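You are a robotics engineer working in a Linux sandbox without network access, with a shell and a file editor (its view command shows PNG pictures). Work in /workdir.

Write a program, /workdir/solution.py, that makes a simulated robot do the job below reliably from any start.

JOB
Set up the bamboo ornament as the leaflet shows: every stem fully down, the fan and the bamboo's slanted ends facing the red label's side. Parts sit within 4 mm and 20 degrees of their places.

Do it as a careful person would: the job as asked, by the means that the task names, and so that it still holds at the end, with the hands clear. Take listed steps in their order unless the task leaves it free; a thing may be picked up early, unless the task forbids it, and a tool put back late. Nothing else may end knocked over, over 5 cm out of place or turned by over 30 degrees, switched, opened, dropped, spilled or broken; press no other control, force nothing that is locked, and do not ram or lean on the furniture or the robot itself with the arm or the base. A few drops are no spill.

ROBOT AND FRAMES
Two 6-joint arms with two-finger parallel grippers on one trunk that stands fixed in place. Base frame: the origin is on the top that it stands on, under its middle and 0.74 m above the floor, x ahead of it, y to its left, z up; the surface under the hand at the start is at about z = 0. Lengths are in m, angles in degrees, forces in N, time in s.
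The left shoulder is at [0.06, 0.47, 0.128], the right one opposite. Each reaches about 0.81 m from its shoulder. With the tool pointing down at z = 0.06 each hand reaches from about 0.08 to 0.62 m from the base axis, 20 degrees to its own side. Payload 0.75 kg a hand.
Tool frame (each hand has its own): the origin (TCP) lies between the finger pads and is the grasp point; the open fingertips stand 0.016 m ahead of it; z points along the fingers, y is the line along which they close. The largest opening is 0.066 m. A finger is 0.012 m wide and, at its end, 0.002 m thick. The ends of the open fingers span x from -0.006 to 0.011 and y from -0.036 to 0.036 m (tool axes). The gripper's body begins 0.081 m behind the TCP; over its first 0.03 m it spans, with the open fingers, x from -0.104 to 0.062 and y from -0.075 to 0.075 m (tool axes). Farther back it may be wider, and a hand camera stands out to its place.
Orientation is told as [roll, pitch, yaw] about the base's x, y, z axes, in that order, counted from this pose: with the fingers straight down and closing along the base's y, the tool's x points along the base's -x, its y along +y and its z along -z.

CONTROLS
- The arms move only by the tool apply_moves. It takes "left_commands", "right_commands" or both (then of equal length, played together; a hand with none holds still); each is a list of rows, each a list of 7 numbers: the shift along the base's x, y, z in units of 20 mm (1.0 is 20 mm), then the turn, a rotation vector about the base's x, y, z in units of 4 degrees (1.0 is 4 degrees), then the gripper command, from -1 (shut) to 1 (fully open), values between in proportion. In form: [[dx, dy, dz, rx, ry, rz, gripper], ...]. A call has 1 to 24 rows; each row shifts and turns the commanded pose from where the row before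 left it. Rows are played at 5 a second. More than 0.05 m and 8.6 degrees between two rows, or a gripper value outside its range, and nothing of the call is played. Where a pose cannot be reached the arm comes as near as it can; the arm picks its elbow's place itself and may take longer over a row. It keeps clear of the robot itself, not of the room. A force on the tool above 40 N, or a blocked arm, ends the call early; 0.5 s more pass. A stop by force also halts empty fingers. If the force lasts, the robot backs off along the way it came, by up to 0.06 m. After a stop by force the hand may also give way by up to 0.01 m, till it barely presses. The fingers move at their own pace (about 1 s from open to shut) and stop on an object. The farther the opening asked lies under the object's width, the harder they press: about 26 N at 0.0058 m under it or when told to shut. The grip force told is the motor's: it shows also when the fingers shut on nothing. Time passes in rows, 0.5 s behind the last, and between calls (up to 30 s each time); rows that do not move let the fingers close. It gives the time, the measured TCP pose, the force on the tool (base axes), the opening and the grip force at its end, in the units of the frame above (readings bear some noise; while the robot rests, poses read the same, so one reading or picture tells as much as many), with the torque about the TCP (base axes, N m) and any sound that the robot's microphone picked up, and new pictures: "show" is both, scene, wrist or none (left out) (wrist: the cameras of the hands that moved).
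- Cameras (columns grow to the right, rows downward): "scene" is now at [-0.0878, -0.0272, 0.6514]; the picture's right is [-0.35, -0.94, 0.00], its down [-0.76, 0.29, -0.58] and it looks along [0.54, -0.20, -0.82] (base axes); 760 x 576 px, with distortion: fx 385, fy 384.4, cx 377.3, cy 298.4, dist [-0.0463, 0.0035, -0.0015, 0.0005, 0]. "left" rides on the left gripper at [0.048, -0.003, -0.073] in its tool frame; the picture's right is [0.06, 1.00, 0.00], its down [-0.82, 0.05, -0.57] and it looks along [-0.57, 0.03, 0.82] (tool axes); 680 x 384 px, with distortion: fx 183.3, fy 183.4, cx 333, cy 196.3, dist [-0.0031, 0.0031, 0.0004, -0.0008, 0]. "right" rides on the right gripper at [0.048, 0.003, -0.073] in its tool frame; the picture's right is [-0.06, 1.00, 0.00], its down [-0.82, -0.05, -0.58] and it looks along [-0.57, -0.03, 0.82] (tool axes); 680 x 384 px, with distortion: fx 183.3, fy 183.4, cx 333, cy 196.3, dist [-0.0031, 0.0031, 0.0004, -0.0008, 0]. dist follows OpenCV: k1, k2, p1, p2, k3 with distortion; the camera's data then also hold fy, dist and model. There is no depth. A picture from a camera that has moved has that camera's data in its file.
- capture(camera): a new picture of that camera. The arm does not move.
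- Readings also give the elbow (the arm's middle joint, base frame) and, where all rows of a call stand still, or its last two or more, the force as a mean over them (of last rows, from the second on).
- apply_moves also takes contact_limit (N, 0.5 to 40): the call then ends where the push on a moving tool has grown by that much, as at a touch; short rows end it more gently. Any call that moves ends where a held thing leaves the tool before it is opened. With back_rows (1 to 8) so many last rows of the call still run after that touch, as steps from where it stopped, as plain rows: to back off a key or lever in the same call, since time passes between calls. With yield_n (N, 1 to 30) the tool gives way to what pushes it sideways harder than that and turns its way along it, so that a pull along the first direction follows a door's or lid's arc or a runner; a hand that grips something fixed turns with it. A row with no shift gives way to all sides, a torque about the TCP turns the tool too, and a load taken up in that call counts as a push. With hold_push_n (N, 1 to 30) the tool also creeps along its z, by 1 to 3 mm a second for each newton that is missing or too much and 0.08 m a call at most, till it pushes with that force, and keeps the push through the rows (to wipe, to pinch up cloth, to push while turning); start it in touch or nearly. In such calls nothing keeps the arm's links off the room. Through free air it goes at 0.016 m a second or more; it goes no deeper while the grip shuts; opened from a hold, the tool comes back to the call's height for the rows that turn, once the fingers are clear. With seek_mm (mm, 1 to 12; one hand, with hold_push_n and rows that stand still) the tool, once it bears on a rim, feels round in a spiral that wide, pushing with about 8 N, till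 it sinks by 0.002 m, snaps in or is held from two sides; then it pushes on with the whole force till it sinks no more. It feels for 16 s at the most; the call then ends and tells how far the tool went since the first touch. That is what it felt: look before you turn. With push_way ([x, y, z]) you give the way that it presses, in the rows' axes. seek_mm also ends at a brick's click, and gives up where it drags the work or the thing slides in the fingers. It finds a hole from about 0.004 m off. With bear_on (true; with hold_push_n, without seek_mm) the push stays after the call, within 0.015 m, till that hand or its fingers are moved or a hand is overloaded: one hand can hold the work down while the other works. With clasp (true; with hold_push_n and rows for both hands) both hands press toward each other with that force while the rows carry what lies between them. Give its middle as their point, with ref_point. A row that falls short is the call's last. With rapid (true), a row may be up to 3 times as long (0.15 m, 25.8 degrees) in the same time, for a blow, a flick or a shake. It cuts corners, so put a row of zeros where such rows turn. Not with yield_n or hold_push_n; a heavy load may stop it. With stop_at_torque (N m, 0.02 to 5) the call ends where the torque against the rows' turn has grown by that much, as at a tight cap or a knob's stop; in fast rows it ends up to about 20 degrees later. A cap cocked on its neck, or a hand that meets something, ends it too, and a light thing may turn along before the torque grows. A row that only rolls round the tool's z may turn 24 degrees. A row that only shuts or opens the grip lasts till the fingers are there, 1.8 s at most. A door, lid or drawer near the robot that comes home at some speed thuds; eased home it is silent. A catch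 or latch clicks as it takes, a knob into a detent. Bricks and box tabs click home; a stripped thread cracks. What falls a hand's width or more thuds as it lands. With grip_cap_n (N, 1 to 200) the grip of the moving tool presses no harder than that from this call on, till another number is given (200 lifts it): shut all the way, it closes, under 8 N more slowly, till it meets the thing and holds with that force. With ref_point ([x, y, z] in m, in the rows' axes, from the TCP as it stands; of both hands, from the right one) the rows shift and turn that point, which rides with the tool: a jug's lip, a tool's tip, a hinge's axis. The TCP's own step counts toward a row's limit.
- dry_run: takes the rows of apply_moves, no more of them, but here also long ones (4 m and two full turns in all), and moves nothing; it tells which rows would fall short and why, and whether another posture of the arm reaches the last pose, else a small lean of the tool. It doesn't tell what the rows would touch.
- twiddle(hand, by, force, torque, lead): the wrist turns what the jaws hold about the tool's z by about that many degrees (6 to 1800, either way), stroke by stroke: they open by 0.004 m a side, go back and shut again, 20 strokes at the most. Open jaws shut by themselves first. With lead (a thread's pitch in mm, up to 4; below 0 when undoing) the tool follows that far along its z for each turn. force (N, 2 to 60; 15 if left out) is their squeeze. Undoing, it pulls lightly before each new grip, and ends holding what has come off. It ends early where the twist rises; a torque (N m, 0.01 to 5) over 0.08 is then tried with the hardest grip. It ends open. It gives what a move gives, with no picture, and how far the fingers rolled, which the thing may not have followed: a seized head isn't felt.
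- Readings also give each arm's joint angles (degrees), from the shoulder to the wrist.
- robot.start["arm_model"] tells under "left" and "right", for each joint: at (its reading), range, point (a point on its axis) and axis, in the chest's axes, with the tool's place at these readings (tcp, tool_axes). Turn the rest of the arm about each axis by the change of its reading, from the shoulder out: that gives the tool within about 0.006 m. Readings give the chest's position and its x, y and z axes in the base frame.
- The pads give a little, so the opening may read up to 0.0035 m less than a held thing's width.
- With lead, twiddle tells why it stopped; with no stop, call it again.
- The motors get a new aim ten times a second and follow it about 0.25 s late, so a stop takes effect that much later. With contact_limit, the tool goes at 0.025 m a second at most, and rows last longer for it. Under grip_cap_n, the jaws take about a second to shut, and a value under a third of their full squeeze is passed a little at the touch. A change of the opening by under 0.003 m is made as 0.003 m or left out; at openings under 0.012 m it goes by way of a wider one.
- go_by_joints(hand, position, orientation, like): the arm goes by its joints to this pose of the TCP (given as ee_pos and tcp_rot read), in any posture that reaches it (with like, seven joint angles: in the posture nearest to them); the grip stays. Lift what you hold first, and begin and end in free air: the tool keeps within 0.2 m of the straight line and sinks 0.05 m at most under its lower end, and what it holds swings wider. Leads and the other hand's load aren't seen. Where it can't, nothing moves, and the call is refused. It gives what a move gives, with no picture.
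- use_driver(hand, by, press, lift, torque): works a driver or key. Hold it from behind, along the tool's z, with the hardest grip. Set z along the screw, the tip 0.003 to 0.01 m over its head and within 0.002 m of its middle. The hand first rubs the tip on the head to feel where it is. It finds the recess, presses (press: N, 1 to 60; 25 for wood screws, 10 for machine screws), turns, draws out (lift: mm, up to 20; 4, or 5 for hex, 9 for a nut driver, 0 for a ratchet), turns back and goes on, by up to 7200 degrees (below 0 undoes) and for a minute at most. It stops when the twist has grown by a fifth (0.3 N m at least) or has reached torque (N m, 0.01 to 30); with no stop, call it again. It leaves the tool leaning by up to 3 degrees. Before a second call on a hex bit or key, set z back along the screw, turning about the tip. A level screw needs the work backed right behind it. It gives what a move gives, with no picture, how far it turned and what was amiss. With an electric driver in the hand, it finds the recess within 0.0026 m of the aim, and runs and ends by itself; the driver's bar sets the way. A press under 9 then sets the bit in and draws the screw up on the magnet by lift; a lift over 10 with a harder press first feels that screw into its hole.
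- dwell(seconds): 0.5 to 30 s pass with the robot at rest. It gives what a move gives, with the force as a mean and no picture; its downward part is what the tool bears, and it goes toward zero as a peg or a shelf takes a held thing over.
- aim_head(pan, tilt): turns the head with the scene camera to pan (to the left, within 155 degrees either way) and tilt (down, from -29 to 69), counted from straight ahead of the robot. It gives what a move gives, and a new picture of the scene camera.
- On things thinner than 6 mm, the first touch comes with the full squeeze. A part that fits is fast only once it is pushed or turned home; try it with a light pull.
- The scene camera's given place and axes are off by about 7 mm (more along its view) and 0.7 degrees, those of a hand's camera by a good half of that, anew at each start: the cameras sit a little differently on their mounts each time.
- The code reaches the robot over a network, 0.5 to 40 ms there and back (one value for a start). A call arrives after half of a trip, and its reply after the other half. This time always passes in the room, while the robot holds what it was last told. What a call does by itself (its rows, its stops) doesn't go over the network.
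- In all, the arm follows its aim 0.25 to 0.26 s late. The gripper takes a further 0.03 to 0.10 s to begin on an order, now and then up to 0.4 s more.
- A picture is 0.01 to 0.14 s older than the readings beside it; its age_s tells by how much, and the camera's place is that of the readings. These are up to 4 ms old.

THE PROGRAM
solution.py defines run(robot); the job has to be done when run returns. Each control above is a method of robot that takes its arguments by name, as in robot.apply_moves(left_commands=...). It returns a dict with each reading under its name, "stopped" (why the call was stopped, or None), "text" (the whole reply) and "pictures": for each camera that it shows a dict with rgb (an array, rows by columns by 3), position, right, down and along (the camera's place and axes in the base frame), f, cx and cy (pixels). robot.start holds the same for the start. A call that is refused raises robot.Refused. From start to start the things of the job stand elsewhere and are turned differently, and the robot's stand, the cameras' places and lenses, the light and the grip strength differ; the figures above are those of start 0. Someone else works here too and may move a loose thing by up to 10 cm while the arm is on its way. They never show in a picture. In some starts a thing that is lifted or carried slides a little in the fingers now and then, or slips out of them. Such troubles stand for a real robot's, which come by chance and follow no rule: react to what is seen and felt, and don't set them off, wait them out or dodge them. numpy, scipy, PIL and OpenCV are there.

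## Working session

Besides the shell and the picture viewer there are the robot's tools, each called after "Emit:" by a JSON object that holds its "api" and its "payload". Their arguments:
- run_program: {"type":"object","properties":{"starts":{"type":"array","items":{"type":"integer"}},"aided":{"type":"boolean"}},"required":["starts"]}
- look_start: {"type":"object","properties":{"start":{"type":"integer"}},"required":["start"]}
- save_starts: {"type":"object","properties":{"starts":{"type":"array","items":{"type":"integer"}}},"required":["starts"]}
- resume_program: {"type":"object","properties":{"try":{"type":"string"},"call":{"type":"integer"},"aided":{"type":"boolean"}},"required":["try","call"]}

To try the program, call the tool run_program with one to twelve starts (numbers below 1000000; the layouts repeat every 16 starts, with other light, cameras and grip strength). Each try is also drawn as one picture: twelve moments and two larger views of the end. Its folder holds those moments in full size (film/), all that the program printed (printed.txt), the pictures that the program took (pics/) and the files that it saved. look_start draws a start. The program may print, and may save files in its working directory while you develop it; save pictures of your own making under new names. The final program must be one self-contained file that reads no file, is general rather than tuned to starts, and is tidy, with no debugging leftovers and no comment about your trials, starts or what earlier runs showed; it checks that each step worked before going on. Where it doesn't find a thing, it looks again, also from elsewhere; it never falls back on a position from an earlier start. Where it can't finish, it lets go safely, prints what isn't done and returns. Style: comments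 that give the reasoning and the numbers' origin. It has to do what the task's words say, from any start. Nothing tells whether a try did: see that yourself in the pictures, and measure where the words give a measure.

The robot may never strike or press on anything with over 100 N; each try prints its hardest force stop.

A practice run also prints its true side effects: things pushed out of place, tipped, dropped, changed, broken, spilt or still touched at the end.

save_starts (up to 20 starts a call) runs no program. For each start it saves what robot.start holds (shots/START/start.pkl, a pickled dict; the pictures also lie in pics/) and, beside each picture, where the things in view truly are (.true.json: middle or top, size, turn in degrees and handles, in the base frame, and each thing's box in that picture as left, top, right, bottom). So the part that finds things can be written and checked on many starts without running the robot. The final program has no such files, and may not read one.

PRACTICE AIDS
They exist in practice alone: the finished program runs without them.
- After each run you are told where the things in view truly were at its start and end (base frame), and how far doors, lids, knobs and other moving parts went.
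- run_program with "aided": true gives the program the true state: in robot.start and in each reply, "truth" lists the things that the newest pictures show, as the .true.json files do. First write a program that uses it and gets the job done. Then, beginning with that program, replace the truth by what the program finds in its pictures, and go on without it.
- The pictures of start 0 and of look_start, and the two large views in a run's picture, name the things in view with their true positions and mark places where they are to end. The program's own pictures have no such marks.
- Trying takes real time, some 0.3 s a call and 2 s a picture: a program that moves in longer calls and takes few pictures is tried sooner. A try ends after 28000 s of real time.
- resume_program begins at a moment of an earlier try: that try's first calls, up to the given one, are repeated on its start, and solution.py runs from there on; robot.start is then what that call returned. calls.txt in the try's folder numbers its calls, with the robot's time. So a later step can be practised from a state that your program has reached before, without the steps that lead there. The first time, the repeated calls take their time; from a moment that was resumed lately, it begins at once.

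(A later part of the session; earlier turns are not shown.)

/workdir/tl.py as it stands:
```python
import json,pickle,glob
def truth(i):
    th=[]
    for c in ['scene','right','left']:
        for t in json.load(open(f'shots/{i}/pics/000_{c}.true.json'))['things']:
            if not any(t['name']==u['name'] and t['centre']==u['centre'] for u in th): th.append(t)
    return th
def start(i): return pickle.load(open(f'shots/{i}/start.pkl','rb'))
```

```bash
cd /workdir; which gcc g++ cc; python3 -V; python3 -c "
from tl import *
for i in list(range(16,32))+[43,59,75,1003]:
    d=start(i); p=d['pictures']['scene']; r=d['pictures']['right']
    t=[t for t in truth(i) if t['name']=='ornament base']
    print('==',i,p['position'],p['f'],p['rgb'].shape,d.get('head pan, tilt'),d['left_ee_pos'],d['right_ee_pos'],r['f'],r['cx'],r['cy'],r['rgb'].shape,t[0]['centre'] if t else None)
for i in range(16):
    d=start(i);r=d['pictures']['right'];print(i,r['f'],r['cx'],r['cy'],r['dist'],r['rgb'].shape)
"
```

```text
Python 3.13.15
== 16 [-0.0953 -0.0188  0.6414] 410.9 (576, 760, 3) [-16.2, 62.6] [0.3944, 0.4695, 0.202] [0.2742, -0.3164, 0.346] 183.3 333.0 196.3 (384, 680, 3) [0.3, -0.157, 0.034]
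== 17 [-0.0994 -0.0251  0.6398] 335.7 (576, 760, 3) [-22.5, 64.0] [0.3968, 0.4688, 0.2951] [0.3878, -0.4607, 0.3022] 183.3 333.0 196.3 (384, 680, 3) [0.341, -0.166, 0.034]
== 18 [-0.091  -0.0305  0.6495] 390.0 (576, 760, 3) [-23.9, 56.1] [0.3949, 0.4711, 0.2026] [0.3387, -0.4903, 0.3535] 183.3 333.0 196.3 (384, 680, 3) [0.301, -0.203, 0.034]
== 19 [-0.0923 -0.0299  0.6478] 363.1 (576, 760, 3) [-23.9, 57.4] [0.3942, 0.4688, 0.2021] [0.3224, -0.4087, 0.3481] 183.3 333.0 196.3 (384, 680, 3) [0.212, -0.186, 0.034]
== 20 [-0.0994 -0.0185  0.6379] 334.2 (576, 760, 3) [-17.0, 65.6] [0.3958, 0.4692, 0.2663] [0.36, -0.4349, 0.2732] 183.3 333.0 196.3 (384, 680, 3) [0.241, -0.148, 0.034]
== 21 [-0.0935 -0.0348  0.6488] 334.5 (576, 760, 3) [-27.6, 56.5] [0.3963, 0.4715, 0.2625] [0.3909, -0.4574, 0.2696] 183.3 333.0 196.3 (384, 680, 3) [0.287, -0.14, 0.034]
== 22 [-0.0825 -0.0149  0.6535] 378.1 (576, 760, 3) [-10.9, 53.1] [0.3502, 0.0439, 0.2343] [0.4226, -0.411, 0.2359] 183.3 333.0 196.3 (384, 680, 3) [0.349, -0.185, 0.034]
== 23 [-0.0816 -0.0038  0.6529] 334.9 (576, 760, 3) [-2.8, 53.5] [0.3961, 0.4712, 0.2698] [0.3247, -0.4511, 0.2767] 183.3 333.0 196.3 (384, 680, 3) [0.268, -0.173, 0.034]
== 24 [-0.0854 -0.018   0.6509] 411.4 (576, 760, 3) [-13.6, 55.0] [0.3001, 0.4707, 0.3134] [0.3317, -0.3981, 0.3188] 183.3 333.0 196.3 (384, 680, 3) [0.222, -0.164, 0.034]
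== 25 [-0.0905 -0.0334  0.6514] 404.5 (576, 760, 3) [-25.7, 54.6] [0.3955, 0.4687, 0.2299] [0.3736, -0.4351, 0.2365] 183.3 333.0 196.3 (384, 680, 3) [0.301, -0.18, 0.034]
== 26 [-0.096  -0.0088  0.6389] 344.1 (576, 760, 3) [-7.8, 64.7] [0.3, 0.4696, 0.3195] [0.2699, -0.3208, 0.3235] 183.3 333.0 196.3 (384, 680, 3) [0.222, -0.18, 0.034]
== 27 [-0.9167  2.7331  1.2909] 756.3 (576, 760, 3) None [0.3944, 0.471, 0.2018] [0.2993, -0.3518, 0.3476] 183.3 333.0 196.3 (384, 680, 3) [0.147, -0.141, 0.034]
== 28 [-0.0895 -0.0213  0.6474] 386.1 (576, 760, 3) [-16.9, 57.7] [0.3001, 0.4713, 0.3204] [0.3268, -0.3871, 0.326] 183.3 333.0 196.3 (384, 680, 3) [0.269, -0.176, 0.034]
== 29 [-0.098  -0.015   0.6383] 393.4 (576, 760, 3) [-13.6, 65.3] [0.3968, 0.4694, 0.3051] [0.3156, -0.4867, 0.3115] 183.3 333.0 196.3 (384, 680, 3) [0.36, -0.127, 0.034]
== 30 [-0.0912 -0.0125  0.6437] 398.0 (576, 760, 3) [-10.3, 60.6] [0.3945, 0.4688, 0.2018] [0.2716, -0.3626, 0.3457] 183.3 333.0 196.3 (384, 680, 3) [0.232, -0.158, 0.034]
== 31 [-0.0907 -0.0341  0.6516] 379.2 (576, 760, 3) [-26.2, 54.5] [0.2998, 0.4711, 0.3123] [0.3529, -0.4618, 0.3179] 183.3 333.0 196.3 (384, 680, 3) [0.301, -0.169, 0.034]
== 43 [-0.0827 -0.0082  0.6521] 386.2 (576, 760, 3) [-6.1, 54.1] [0.3002, 0.4697, 0.315] [0.3543, -0.4125, 0.321] 183.3 333.0 196.3 (384, 680, 3) [0.147, -0.141, 0.034]
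== 59 [-0.0959 -0.0114  0.6394] 336.5 (576, 760, 3) [-10.1, 64.3] [0.2886, 0.0047, 0.2366] [0.2873, -0.3407, 0.294] 183.3 333.0 196.3 (384, 680, 3) [0.147, -0.141, 0.034]
== 75 [-0.0973 -0.0178  0.6395] 350.7 (576, 760, 3) [-15.8, 64.2] [0.2874, 0.0211, 0.2329] [0.354, -0.34, 0.2712] 183.3 333.0 196.3 (384, 680, 3) [0.147, -0.141, 0.034]
== 1003 [-0.087  -0.0238  0.6509] 406.5 (576, 760, 3) [-18.1, 55.0] [0.395, 0.471, 0.2019] [0.2872, -0.3052, 0.3307] 183.3 333.0 196.3 (384, 680, 3) [0.147, -0.141, 0.034]
0 183.3 333.0 196.3 [-0.0031  0.0031  0.0004 -0.0008  0.    ] (384, 680, 3)
1 183.3 333.0 196.3 [-0.0031  0.0031  0.0004 -0.0008  0.    ] (384, 680, 3)
2 183.3 333.0 196.3 [-0.0031  0.0031  0.0004 -0.0008  0.    ] (384, 680, 3)
3 183.3 333.0 196.3 [-0.0031  0.0031  0.0004 -0.0008  0.    ] (384, 680, 3)
4 183.3 333.0 196.3 [-0.0031  0.0031  0.0004 -0.0008  0.    ] (384, 680, 3)
5 183.3 333.0 196.3 [-0.0031  0.0031  0.0004 -0.0008  0.    ] (384, 680, 3)
6 183.3 333.0 196.3 [-0.0031  0.0031  0.0004 -0.0008  0.    ] (384, 680, 3)
7 183.3 333.0 196.3 [-0.0031  0.0031  0.0004 -0.0008  0.    ] (384, 680, 3)
8 183.3 333.0 196.3 [-0.0031  0.0031  0.0004 -0.0008  0.    ] (384, 680, 3)
9 183.3 333.0 196.3 [-0.0031  0.0031  0.0004 -0.0008  0.    ] (384, 680, 3)
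10 183.3 333.0 196.3 [-0.0031  0.0031  0.0004 -0.0008  0.    ] (384, 680, 3)
11 183.3 333.0 196.3 [-0.0031  0.0031  0.0004 -0.0008  0.    ] (384, 680, 3)
12 183.3 333.0 196.3 [-0.0031  0.0031  0.0004 -0.0008  0.    ] (384, 680, 3)
13 183.3 333.0 196.3 [-0.0031  0.0031  0.0004 -0.0008  0.    ] (384, 680, 3)
14 183.3 333.0 196.3 [-0.0031  0.0031  0.0004 -0.0008  0.    ] (384, 680, 3)
15 183.3 333.0 196.3 [-0.0031  0.0031  0.0004 -0.0008  0.    ] (384, 680, 3)which: no gcc in (/usr/local/sbin:/usr/local/bin:/usr/sbin:/usr/bin:/sbin:/bin)
which: no g++ in (/usr/local/sbin:/usr/local/bin:/usr/sbin:/usr/bin:/sbin:/bin)
which: no cc in (/usr/local/sbin:/usr/local/bin:/usr/sbin:/usr/bin:/sbin:/bin)
```

```bash
cd /workdir; cat > geo.py <<'E'
import numpy as np,cv2
def camRt(p):
    R=np.array([p['right'],p['down'],p['along']],float).T
    u,s,vt=np.linalg.svd(R); return u@vt,np.array(p['position'],float)
def K(p): return np.array([[p['f'],0,p['cx']],[0,p.get('fy',p['f']),p['cy']],[0,0,1.]])
def proj(p,X,Rt=None):
    R,t=Rt or camRt(p)
    Xc=(np.asarray(X,float).reshape(-1,3)-t)@R
    return cv2.projectPoints(Xc,np.zeros(3),np.zeros(3),K(p),np.array(p.get('dist',[0]*5),float))[0].reshape(-1,2)
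E
python3 -c "
from tl import *
from geo import *
import cv2
ims=[]
box={0:(170,85,420,305),1:(180,95,440,300),2:(110,30,400,260),3:(205,105,420,275),4:(295,115,520,275),5:(240,0,510,195),6:(230,0,490,200),7:(180,0,430,200),8:(210,60,460,245),9:(290,90,520,265),10:(230,20,450,215),12:(285,40,500,215),13:(195,0,465,235),14:(155,60,430,305),15:(300,60,510,250)}
for i,b in box.items():
    im=cv2.imread(f'shots/{i}/pics/000_scene.png')[b[1]:b[3],b[0]:b[2]]
    im=cv2.resize(im,(500,400),interpolation=cv2.INTER_CUBIC); cv2.putText(im,str(i),(5,25),0,1,(255,0,255),2); ims.append(im)
ims.append(ims[0]*0)
cv2.imwrite('v/a.png',np.vstack([np.hstack(ims[4*k:4*k+4]) for k in range(4)]))
ims=[cv2.imread(f'shots/{i}/pics/000_right.png') for i in [1,4,5,7,10,11]]+[cv2.imread(f'shots/{i}/pics/000_left.png') for i in [6,75]]
cv2.imwrite('v/b.png',np.vstack([np.hstack(ims[2*k:2*k+2]) for k in range(4)]))
"
```

```text
(no output)
```

View /workdir/v/a.png

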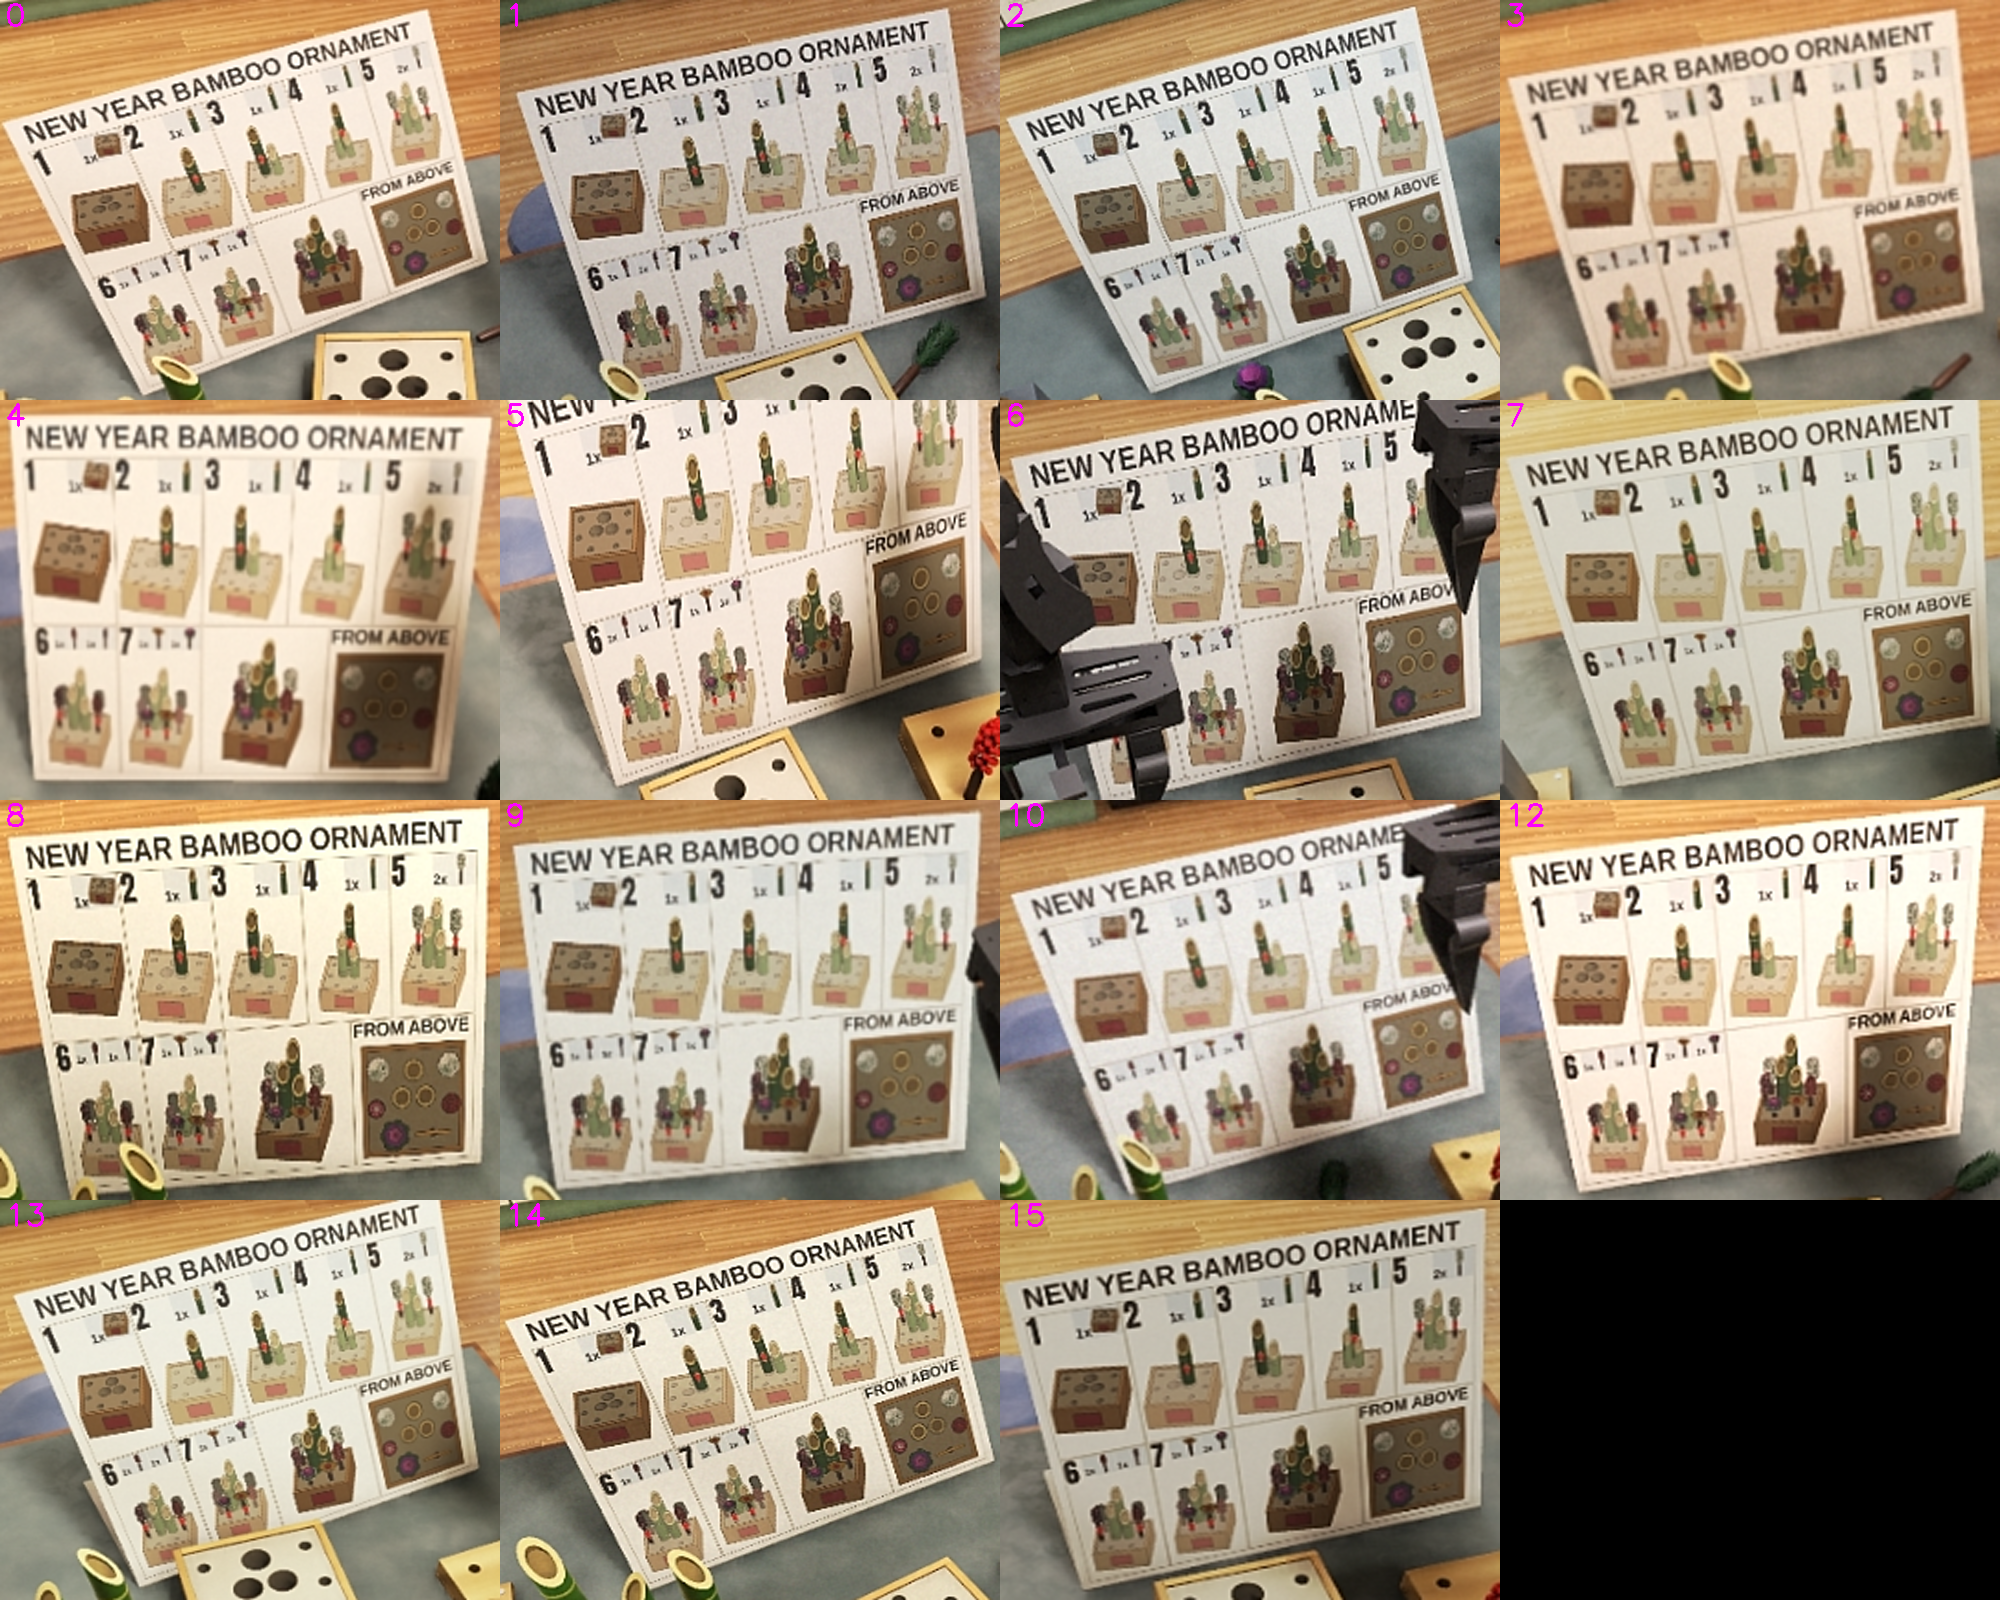

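View /workdir/v/b.png

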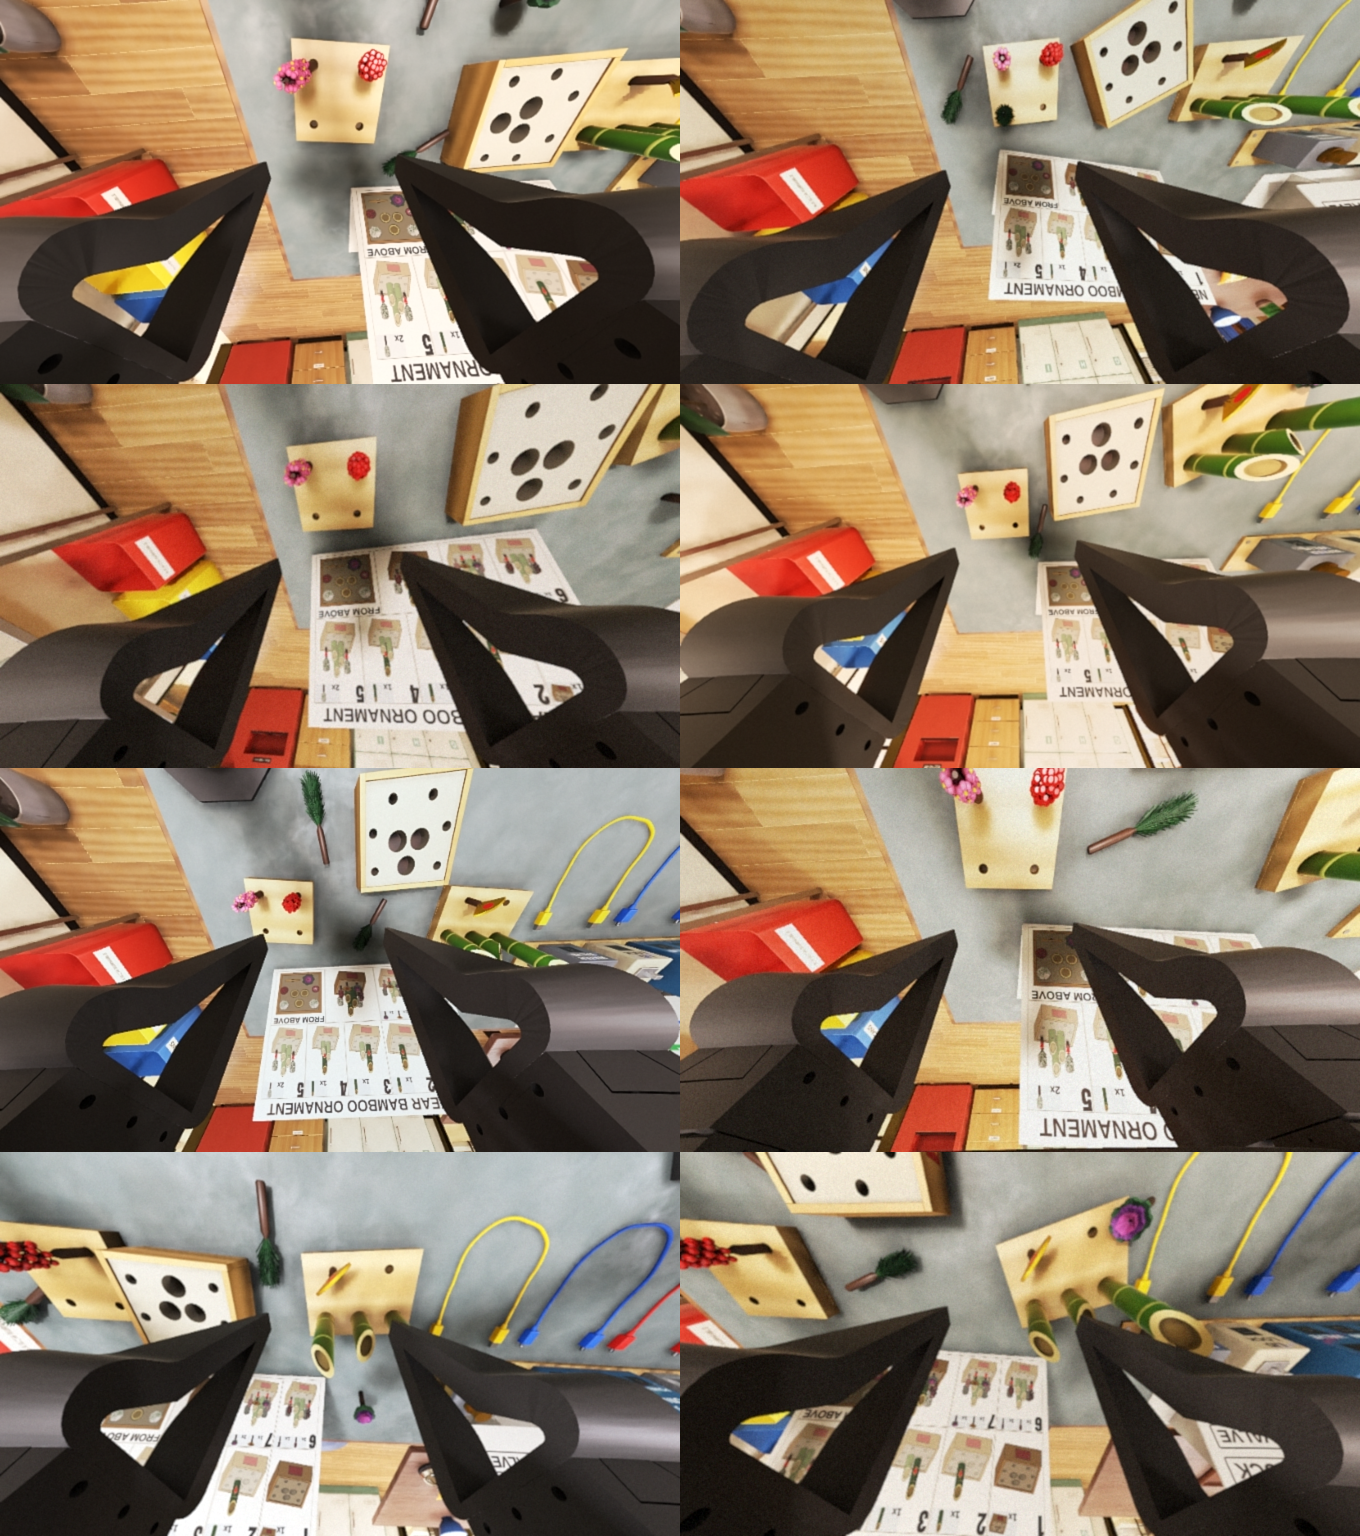

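```bash
cd /workdir; mkdir -p dev; cat > dev/base.py <<'E'
import numpy as np, pickle, os, time, cv2
from scipy.spatial.transform import Rotation as Rot
R0=np.diag([-1.,1,-1])
def rpy2R(r): return Rot.from_euler('xyz',r,degrees=True).as_matrix()@R0
def R2rpy(R): return Rot.from_matrix(R@R0).as_euler('xyz',degrees=True)
def toolR(az,tilt,roll=0):
    # az: heading of lean, tilt from vertical (pointing away), roll about tool z
    return Rot.from_euler('z',az,degrees=True).as_matrix()@Rot.from_euler('y',-tilt,degrees=True).as_matrix()@R0@Rot.from_euler('z',roll,degrees=True).as_matrix()
LOG=[]
class A:
    def __init__(s,robot,side):
        s.r=robot; s.side=side; s.upd(robot.start); s.cp=s.p.copy(); s.cR=s.R.copy(); s.g=1.
    def upd(s,d):
        s.d=d; s.p=np.array(d[s.side+'_ee_pos']); s.R=rpy2R(d[s.side+'_tcp_rot']); s.q=np.array(d[s.side+'_joint angles']); s.F=np.array(d[s.side+'_wrist_force'])
    def play(s,rows,tag='',**k):
        d=s.r.apply_moves(**{s.side+'_commands':[list(map(float,r)) for r in rows]},**k); s.upd(d); LOG.append((tag,s.side,s.cp.copy(),s.cR.copy(),d)); return d
    def go(s,p,R=None,g=None,step=.03,astep=8,tag='',hold=0,**k):
        p=np.array(p,float); R=s.cR if R is None else R
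        if g is not None: s.g=g
        dp=p-s.cp; dr=Rot.from_matrix(R@s.cR.T).as_rotvec(degrees=True)
        n=int(max(1,np.ceil(np.linalg.norm(dp)/step),np.ceil(np.linalg.norm(dr)/astep)))
        rows=[list(dp/n/.02)+list(dr/n/4)+[s.g]]*n+[[0]*6+[s.g]]*hold
        s.cp=p; s.cR=R
        show=k.pop('show','none')
        while rows:
            d=s.play(rows[:24],tag,show=show if len(rows)<=24 else 'none',**k); rows=rows[24:]
        print(tag,'t',d['time'],'err mm',np.round((s.p-s.cp)*1000,1),'deg',np.round(Rot.from_matrix(s.R@s.cR.T).as_rotvec(degrees=True),1),'F',s.F,'q',s.q,'w',d[s.side+'_gripper_width'],d['stopped'])
        return d
def dump(robot):
    pickle.dump((robot.start,LOG),open('log.pkl','wb'))
E
cat > dev/e1.py <<'E'
def run(robot):
    try: main(robot)
    finally: dump(robot)
def main(robot):
    print(os.getcwd(),[m for m in dir(robot) if not m.startswith('_')])
    a=A(robot,'right')
    th={t['name']:t for t in robot.start['truth']}
    b=np.array(th['ornament base']['centre']); b[2]=0
    az=np.degrees(np.arctan2(b[1]+.47,b[0]-.06))
    d=a.go(b+[0,0,.28],toolR(az,0),show='both',tag='over')
    print(d['text'])
    for i in range(3): a.go(a.cp,tag='still')
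    for i in range(6): a.go(a.cp+[.001,0,0],tag='x+1')
    for i in range(8): a.go(a.cp+[-.001,0,0],tag='x-1')
    for i in range(6): a.go(a.cp+[0,0,.002],tag='z+2')
    for i in range(8): a.go(a.cp+[0,0,-.002],tag='z-2')
    u=np.array([np.cos(np.radians(az)),np.sin(np.radians(az)),0])
    for z,tilt,roll,back in [(.2,0,0,.04),(.13,0,0,.04),(.11,0,0,.02),(.13,0,60,0),(.13,0,120,0),(.13,0,170,0),(.13,30,170,.03),(.13,55,170,.05),(.15,0,90,0),(.15,0,0,0),(.15,0,-90,0),(.15,0,-170,0),(.15,30,-170,.03),(.15,0,-90,0),(.15,20,0,.06),(.15,-25,0,0)]:
        d=a.go(b+[0,0,z]-back*u,toolR(az,tilt,roll),show='both',tag=f'v {z} {tilt} {roll}')
    a.go(b+[0,0,.2],toolR(az,0,0))
    for g in [.5,0,-.5,-1]:
        a.go(a.cp,g=g,hold=3,show='wrist',tag=f'g{g}')
E
cat dev/base.py dev/e1.py > solution.py
```

```text
(no output)
```

Emit:
{"api": "run_program", "payload": {"starts": [0], "aided": true}}

```text
start 0: the program ran to its end; ended at 65 s after 53 calls; force stops 0; side effects: none; picture: runs/004_start0/film.png
truly, at the start (base frame, m): ornament base middle [0.3, -0.157, 0.034], turned -109.0 degrees; short bamboo middle [0.315, 0.073, 0.069], turned -118.0 degrees; middle bamboo middle [0.335, 0.021, 0.084], turned 2.0 degrees; tall bamboo middle [0.295, 0.124, 0.099], turned -33.0 degrees; pine sprig middle [0.382, -0.34, 0.015], turned 10.0 degrees; pine sprig middle [0.135, -0.268, 0.015], turned -168.0 degrees; plum blossom sprig middle [0.233, -0.391, 0.069], turned -92.0 degrees; berry sprig middle [0.235, -0.319, 0.065], turned -92.0 degrees; purple kale rosette middle [0.19, 0.094, 0.038], turned -163.0 degrees; gold fan middle [0.26, 0.008, 0.051], turned -28.0 degrees; wiring chart middle [0.601, 0.54, 0.163], turned -90.0 degrees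; sprig stand middle [0.272, -0.356, 0.014], turned -92.0 degrees; blue plug middle [0.328, 0.392, 0.007], turned -90.0 degrees; yellow plug middle [0.33, 0.336, 0.007], turned -90.0 degrees; yellow plug middle [0.33, 0.216, 0.007], turned -90.0 degrees; yellow lead middle [0.22, 0.276, 0.003]
truly, at the end (base frame, m): ornament base middle [0.3, -0.157, 0.034], turned -109.0 degrees; short bamboo middle [0.315, 0.073, 0.069], turned -118.0 degrees; middle bamboo middle [0.335, 0.021, 0.084], turned 2.0 degrees; tall bamboo middle [0.295, 0.124, 0.099], turned -33.0 degrees; pine sprig middle [0.382, -0.34, 0.015], turned 10.0 degrees; pine sprig middle [0.135, -0.268, 0.015], turned -168.0 degrees; plum blossom sprig middle [0.233, -0.391, 0.069], turned -92.0 degrees; berry sprig middle [0.235, -0.319, 0.065], turned -92.0 degrees; purple kale rosette middle [0.19, 0.094, 0.038], turned -163.0 degrees; gold fan middle [0.26, 0.008, 0.051], turned -28.0 degrees; ornament leaflet middle [0.553, -0.119, 0.133], turned -80.0 degrees; wiring chart middle [0.601, 0.54, 0.163], turned -90.0 degrees; sprig stand middle [0.272, -0.356, 0.014], turned -92.0 degrees; bamboo stand middle [0.283, 0.06, 0.014], turned -68.0 degrees; blue plug middle [0.328, 0.392, 0.007], turned -90.0 degrees; yellow plug middle [0.33, 0.336, 0.007], turned -90.0 degrees
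60 t 29.6 err mm [-1.6 -3.  -1.3] deg [-0.9  0.2  0.1] F [-4.3 -7.4 -1.8] q [52.6  9.2  0.  97.5 -0.3 74.1 60. ] w 0.0659 None
v 0.13 0 120 t 31.7 err mm [-1.5 -4.2 -2.4] deg [-1.7  0.4  0.4] F [-4.  -6.3 -1.9] q [ 52.7   9.5   0.   97.3  -0.7  74.7 119.9] w 0.0659 None
v 0.13 0 170 t 33.7 err mm [-1.9 -3.5 -2.6] deg [-2.   0.8  0.3] F [-3.4 -5.7 -1.6] q [ 52.7   9.9   0.   96.8  -0.5  75.3 170. ] w 0.0659 None
v 0.13 30 170 t 35.0 err mm [-0.6 -1.7 -2.8] deg [-2.3  1.2 -0.2] F [5.7 4.  0. ] q [ 52.8 -11.2   0.  126.8  -1.2  37.  171.1] w 0.0659 None
v 0.13 55 170 t 36.5 err mm [-1.1 -0.4 -1.6] deg [-1.7  1.2  0.2] F [ 3.5  5.2 -0.3] q [ 5.260e+01 -2.180e+01  0.000e+00  1.487e+02 -1.400e+00  1.000e-01
  1.712e+02] w 0.0659 None
v 0.15 0 90 t 39.7 err mm [-2.2 -3.6 -2.3] deg [-1.   0.2 -0.9] F [-4.9 -6.5 -1.6] q [52.7  8.1  0.  95.2 -0.5 77.5 91.1] w 0.0659 None
v 0.15 0 0 t 42.6 err mm [-1.7 -0.1 -3.5] deg [ 0.   0.2 -0.3] F [3.1 5.9 1.4] q [52.6  8.3  0.  95.2  0.2 76.7  0.4] w 0.0659 None
v 0.15 0 -90 t 45.8 err mm [-3.1 -1.9 -1.9] deg [-0.7  1.8 -0.5] F [-4.  -3.  -0.8] q [ 52.2   8.7   0.   94.3   1.   78.6 -90.1] w 0.0659 None
v 0.15 0 -170 t 48.7 err mm [-0.7 -3.1 -2.4] deg [-1.7  1.3 -0.8] F [-3.2 -5.4 -2.5] q [  52.3    9.1    0.    93.8    0.    79.1 -169.5] w 0.0659 None
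v 0.15 30 -170 t 50.1 err mm [ 0.3 -1.2 -3.6] deg [-2.   1.4 -0.3] F [5.5 5.8 0.9] q [  52.5  -12.7    0.   124.2   -0.3   40.9 -169.6] w 0.0659 None
v 0.15 0 -90 t 52.9 err mm [-3.7 -2.  -2.3] deg [-0.5  1.5  0.8] F [-5.3 -6.4 -2.5] q [ 52.4   8.4   0.   94.8   0.8  78.1 -91.2] w 0.0659 None
v 0.15 20 0 t 56.0 err mm [ 1.  -2.4 -1.7] deg [-0.3  0.6  0.3] F [6.1 5.6 1.4] q [ 51.7 -14.4   0.  123.2   0.8  51.8  -1.5] w 0.0659 None
v 0.15 -25 0 t 57.7 err mm [-0.5 -4.4 -2.6] deg [ 0.1  0.1 -0.1] F [-5.6 -8.1 -1.9] q [ 52.2  24.6   0.   74.5   0.  106.   -0.3] w 0.0659 None
 t 59.1 err mm [ 2.6  0.  -5.9] deg [-0.9  0.8 -0. ] F [5.7 7.6 2.3] q [52.2  8.   0.  86.3  0.1 86.8 -0.4] w 0.0659 None
g0.5 t 60.6 err mm [ 2.8  0.3 -5.9] deg [-0.6  0.6 -0. ] F [6.  7.8 2.4] q [52.2  7.8  0.  86.6  0.1 86.4 -0.4] w 0.05 None
g0 t 62.3 err mm [ 2.6  0.2 -5.8] deg [-0.6  0.6 -0. ] F [4.1 4.4 1.4] q [52.2  7.8  0.  86.6  0.1 86.4 -0.4] w 0.033 None
g-0.5 t 63.8 err mm [ 2.6  0.1 -5.7] deg [-0.6  0.6 -0. ] F [ 4.   4.6 -0.4] q [52.2  7.8  0.  86.7  0.1 86.4 -0.4] w 0.017 None
g-1 t 65.4 err mm [ 2.5  0.1 -5.6] deg [-0.6  0.6 -0. ] F [3.2 4.4 0.1] q [52.2  7.8  0.  86.7  0.1 86.4 -0.4] w 0.0 None
```

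```bash
cd /workdir; ls runs/004_start0 runs/004_start0/*/ | head -120 | tr '\n' ' '; head -c 7000 runs/004_start0/printed.txt
```

```text
runs/004_start0: calls.txt film film.png log.pkl pics printed.txt solution.py  runs/004_start0/film/: 00_0s.png 01_8s.png 02_19s.png 03_27s.png 04_30s.png 05_34s.png 06_37s.png 07_43s.png 08_49s.png 09_53s.png 10_58s.png 11_65s.png  runs/004_start0/pics/: 000_left.json 000_left.png 000_right.json 000_right.png 000_scene.json 000_scene.png 001_right.json 001_right.png 001_scene.json 001_scene.png 036_right.json 036_right.png 036_scene.json 036_scene.png 037_right.json 037_right.png 037_scene.json 037_scene.png 038_right.json 038_right.png 038_scene.json 038_scene.png 039_right.json 039_right.png 039_scene.json 039_scene.png 040_right.json 040_right.png 040_scene.json 040_scene.png 041_right.json 041_right.png 041_scene.json 041_scene.png 042_right.json 042_right.png 042_scene.json 042_scene.png 043_right.json 043_right.png 043_scene.json 043_scene.png 044_right.json 044_right.png 044_scene.json 044_scene.png 045_right.json 045_right.png 045_scene.json 045_scene.png 046_right.json 046_right.png 046_scene.json 046_scene.png 047_right.json 047_right.png 047_scene.json 047_scene.png 048_right.json 048_right.png 048_scene.json 048_scene.png 049_right.json 049_right.png 049_scene.json 049_scene.png 050_right.json 050_right.png 050_scene.json 050_scene.png 051_right.json 051_right.png 051_scene.json 051_scene.png 053_right.json 053_right.png 054_right.json 054_right.png 055_right.json 055_right.png 057_right.json 057_right.png /workdir/runs/004_start0 ['Refused', 'start']
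over t 2.4 err mm [-0.4 -1.9 -2.5] deg [-0.3  0.5 -0.5] F [-5.  -7.1 -5.9] q [ 52.3   8.    0.   70.4   0.2 102.2   0.3] w 0.0659 None
time: 2.4
left_ee_pos: [0.3962, 0.4695, 0.2849]
left_tcp_rot: [0.2, 1.1, -0.5]
left_wrist_force: [-0.3, 1.2, -0.4]
left_ft_torque: [-0.07, -0.01, -0.01]
left_gripper_width: 0.0659
left_grasp_force: 0.0
left_joint angles: [0.2, -2.7, 0.0, 82.3, -0.2, 101.6, -0.4]
left_elbow: [0.1049, 0.4701, 0.431]
right_ee_pos: [0.2996, -0.1589, 0.2775]
right_tcp_rot: [0.2, 0.5, 52.0]
right_wrist_force: [-5.0, -7.1, -5.9]
right_ft_torque: [0.09, 0.02, -0.1]
right_gripper_width: 0.0659
right_grasp_force: 0.0
right_joint angles: [52.3, 8.0, 0.0, 70.4, 0.2, 102.2, 0.3]
right_elbow: [0.122, -0.39, 0.4171]
right joints allow a turn about the tool's z of: [170.0, -170.0]
chest position: [0.0001, -0.0001, 0.1278]
chest axes: [[1.0, 0.0, 0.0], [0.0, 1.0, 0.0], [0.0, 0.0, 1.0]]
head pan, tilt: [-20.7, 54.7]
still t 3.1 err mm [ 0.  -1.4 -2.5] deg [-0.3  0.5 -0.5] F [-5.1 -6.9 -5.5] q [ 52.3   8.1   0.   70.2   0.2 102.2   0.3] w 0.0659 None
still t 3.8 err mm [ 0.  -1.4 -2.4] deg [-0.3  0.5 -0.5] F [-5.8 -6.6 -5.9] q [ 52.3   8.1   0.   70.2   0.2 102.2   0.3] w 0.0659 None
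still t 4.5 err mm [ 0.1 -1.  -2.4] deg [-0.2  0.4 -0.5] F [-5.1 -6.5 -5.2] q [ 52.3   8.1   0.   70.2   0.2 102.2   0.3] w 0.0659 None
x+1 t 5.2 err mm [-0.6 -0.6 -2.6] deg [-0.3  0.5 -0.4] F [-6.5 -7.  -5.5] q [ 52.3   8.3   0.   70.    0.2 102.2   0.2] w 0.0659 None
x+1 t 6.0 err mm [-1.6 -0.6 -2.6] deg [-0.3  0.5 -0.4] F [-5.3 -6.7 -5.4] q [ 52.3   8.3   0.   70.    0.2 102.2   0.2] w 0.0659 None
x+1 t 6.7 err mm [-2.3  0.  -3. ] deg [-0.3  0.5 -0.2] F [-6.1 -7.1 -6. ] q [ 52.3   8.5   0.   69.9   0.2 102.2   0. ] w 0.0659 None
x+1 t 7.4 err mm [-2.8 -0.3 -2.9] deg [-0.3  0.5 -0.1] F [-6.3 -5.6 -5.5] q [ 52.2   8.5   0.   69.8   0.2 102.2  -0.2] w 0.0659 None
x+1 t 8.1 err mm [-2.8  0.5 -3.5] deg [-0.3  0.5 -0.1] F [-6.  -7.1 -5.8] q [ 52.2   8.7   0.   69.6   0.2 102.2  -0.2] w 0.0659 None
x+1 t 8.8 err mm [-3.1  0.2 -2.9] deg [-0.3  0.5 -0.1] F [-6.4 -6.5 -6.1] q [ 52.1   8.8   0.   69.5   0.2 102.3  -0.3] w 0.0659 None
x-1 t 9.5 err mm [-2.   0.2 -2.8] deg [-0.3  0.5 -0.1] F [-5.  -4.5 -4.2] q [ 52.1   8.8   0.   69.4   0.2 102.3  -0.3] w 0.0659 None
x-1 t 10.2 err mm [-0.9  0.2 -2.8] deg [-0.3  0.5 -0.1] F [-3.6 -4.4 -2.9] q [ 52.1   8.8   0.   69.4   0.2 102.3  -0.3] w 0.0659 None
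x-1 t 10.9 err mm [-0.1  0.1 -2.8] deg [-0.4  0.5 -0.1] F [-4.5 -7.  -5. ] q [ 52.1   8.8   0.   69.4   0.2 102.4  -0.3] w 0.0659 None
x-1 t 11.6 err mm [ 1.   0.1 -2.7] deg [-0.3  0.5 -0.1] F [-0.4  0.1 -0.7] q [ 52.1   8.8   0.   69.4   0.2 102.4  -0.3] w 0.0659 None
x-1 t 12.3 err mm [ 1.8  0.2 -2.7] deg [-0.3  0.5 -0.1] F [0.3 0.2 0.4] q [ 52.1   8.8   0.   69.4   0.2 102.4  -0.3] w 0.0659 None
x-1 t 13.0 err mm [ 1.9  0.8 -2.5] deg [-0.3  0.5  0.1] F [1.3 1.5 1.4] q [ 52.3   8.8   0.   69.4   0.2 102.4  -0.3] w 0.0659 None
x-1 t 13.7 err mm [ 2.9  0.8 -2.5] deg [-0.3  0.5  0.1] F [3.6 3.8 3.5] q [ 52.3   8.8   0.   69.4   0.2 102.4  -0.3] w 0.0659 None
x-1 t 14.5 err mm [ 3.2  1.6 -2.9] deg [-0.3  0.5  0.1] F [4.4 5.1 4.1] q [ 5.250e+01  8.800e+00  0.000e+00  6.940e+01  2.000e-01  1.024e+02
 -1.000e-01] w 0.0659 None
z+2 t 15.2 err mm [ 2.6  0.8 -5. ] deg [-0.5  0.6  0.1] F [-0.7 -0.9 -2.1] q [ 5.250e+01  8.800e+00  0.000e+00  6.940e+01  2.000e-01  1.026e+02
 -1.000e-01] w 0.0659 None
z+2 t 15.9 err mm [ 2.2  0.3 -6.9] deg [-0.6  0.7  0.1] F [-0.1 -1.8 -3.6] q [ 5.250e+01  8.800e+00  0.000e+00  6.940e+01  2.000e-01  1.028e+02
 -1.000e-01] w 0.0659 None
z+2 t 16.6 err mm [ 1.7  0.  -5.1] deg [-0.7  0.6  0.1] F [-3.  -5.2 -5. ] q [ 5.250e+01  8.800e+00  0.000e+00  6.870e+01  2.000e-01  1.034e+02
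 -1.000e-01] w 0.0659 None
z+2 t 17.3 err mm [ 1.6 -0.3 -4.7] deg [-0.6  0.6  0.1] F [-3.4 -6.  -6. ] q [ 5.250e+01  8.800e+00  0.000e+00  6.820e+01  1.000e-01  1.038e+02
 -1.000e-01] w 0.0659 None
z+2 t 18.0 err mm [ 1.4 -0.5 -4.5] deg [-0.5  0.5  0.1] F [-4.7 -7.4 -5.7] q [ 5.250e+01  8.800e+00  0.000e+00  6.780e+01  1.000e-01  1.042e+02
 -1.000e-01] w 0.0659 None
z+2 t 18.7 err mm [ 1.3 -0.4 -3.4] deg [-0.4  0.4  0.1] F [-4.6 -7.6 -5.9] q [ 5.250e+01  8.800e+00  0.000e+00  6.720e+01  1.000e-01  1.047e+02
 -1.000e-01] w 0.0659 None
z-2 t 19.4 err mm [ 2.   0.2 -1.3] deg [-0.2  0.3  0.1] F [0.5 0.1 1.3] q [ 5.250e+01  8.800e+00  0.000e+00  6.720e+01  1.000e-01  1.044e+02
 -1.000e-01] w 0.0659 None
z-2 t 20.1 err mm [ 2.2  1.1 -0.7] deg [-0.1  0.2  0.1] F [3.7 3.1 4.3] q [ 5.25e+01  8.80e+00  0.00e+00  6.74e+01  1.00e-01  1.04e+02 -1.00e-01] w 0.0659 None
z-2 t 20.9 err mm [ 2.4  1.  -1.6] deg [-0.2  0.3  0.1] F [3.1 3.3 4.4] q [ 5.250e+01  8.800e+00  0.000e+00  6.800e+01  1.000e-01  1.036e+02
 -1.000e-01] w 0.0659 None
z-2 t 21.6 err mm [ 2.7  1.3 -2.7] deg [-0.3  0.3  0.1] F [4.1 4.6 4.1] q [ 5.250e+01  8.800e+00  0.000e+00  6.860e+01  1.000e-01  1.031e+02
 -1.000e-01] w 0.0659 None
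z-2 t 22.3 err mm [ 2.9  1.7 -2.6] deg [-0.2  0.3  0.1] F [4.4 3.7 4.7] q [ 5.250e+01  8.800e+00  0.000e+00  6.900e+01  1.000e-01  1.027e+02
 -1.000e-01] w 0.0659 None
z-2 t 23.0 err mm [ 2.8  1.7 -3.9] deg [-0.4  0.4  0.1] F [4.4 5.4 4.1] q [ 5.250e+01  8.800e+00  0.000e+00  6.960e+01  1.000e-01  1.022e+02
 -1.000e-01] w 0.0659 None
z-2 t 23.7 err mm [ 3.   2.  -3.3] deg [-0.4  0.4  0.1] F [4.6 5.6 4.1] q [ 5.25e+01  8.80e+00  0.00e+00  6.99e+01  1.00e-01  1.02e+02 -1.00e-01] w 0.0659 None
z-2 t 24.4 err mm [ 2.8  1.7 -5. ] deg [-0.6  0.6  0.1] F [5.9 7.8 5.7] q [ 5.250e+01  8.700e+00  0.000e+00  7.060e+01  1.000e-01  1.014e+02
 -1.000e-01] w 0.0659 None
v 0.2 0 0 t 25.5 err mm [ 1.8  2.7 -3.8] deg [-0.6  0.6  0.1] F [4.9 6.5 0.8] q [52.5  0.5  0.  95.5  0.1 84.8 -0.2] w 0.0659 None
v 0.13 0 0 t 26.7 err mm [-0.7 -0.3  4.2] deg [ 0.3 -0.1  0.1] F [1.1 1.3 3.1] q [ 5.250e+01  1.600e+00  0.000e+00  1.064e+02  1.000e-01  7.180e+01
 -2.000e-01] w 0.0659 None
v 0.11 0 0 t 27.4 err mm [-4.  -4.1 -1.5] deg [-0.4  0.4  0.1] F [-4.8 -6.4 -0.9] q [ 5.250e+01  6.400e+00  0.000e+00  1.054e+02  1.000e-01  6.890e+01
 -1.000e-01] w 0.0659 None
v 0.13 0 60 t 29.6 err mm [-1.6 -3.  -1.3] deg [-0.9  0.2  0.1] F [-4.3 -7.4 -1.8] q [52.6  9.2  0.  97.5 -0.3 74.1 60. ] w 0.0659 None
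v 0.13 0 120 t 31.7 err mm [-1.5 -4.2 -2.4] deg [-1.7  0.4  0.4] F [-4.  -6.3 -1.9] q [ 52.7   9.5   0.   97.3  -0.7  74.7 119.9] w 0.0659 None
v 0.13 0 170 t 33.7 err mm [-1.9 -3.5 -2.6] deg [-2.   0.8  0.3] F [-3.4 -5.7 -1.6] q [ 52.7   9.9   0.   96.8  -0.5  75.3 170. ] w 0.0659 None
v 0.13 30 170 t 35.0 err mm [-0.6 -1.7 -2.8] deg [-2.3  1.2 -0.2] F [5.7 4.  0. ] q [ 52.8 -11.2   0.  126.8  -1.2  37.  171.1] w 0.0659 None
v 0.13 55 170 t 36.5 err mm [-1.1 -0.4 -1.6] deg [-1.7  1.2  0.2] F [ 3.5  5.2 -0.3] q [ 5.260e+01 -2.180e+01  0.000e+00  1.487e+02 -1.400e+00  1.000e-01
  1.712e+02] w 0.0659 None
v 0.15 0 90 t 39.7 err mm [-2.2 -3.6 -2.3] deg [-1.   0.2 -0.9] F [-4.9 -6.5 -1.6] q [52.7  8.1  0.  95.2 -0.5 77.5 91.1] w 0.
```

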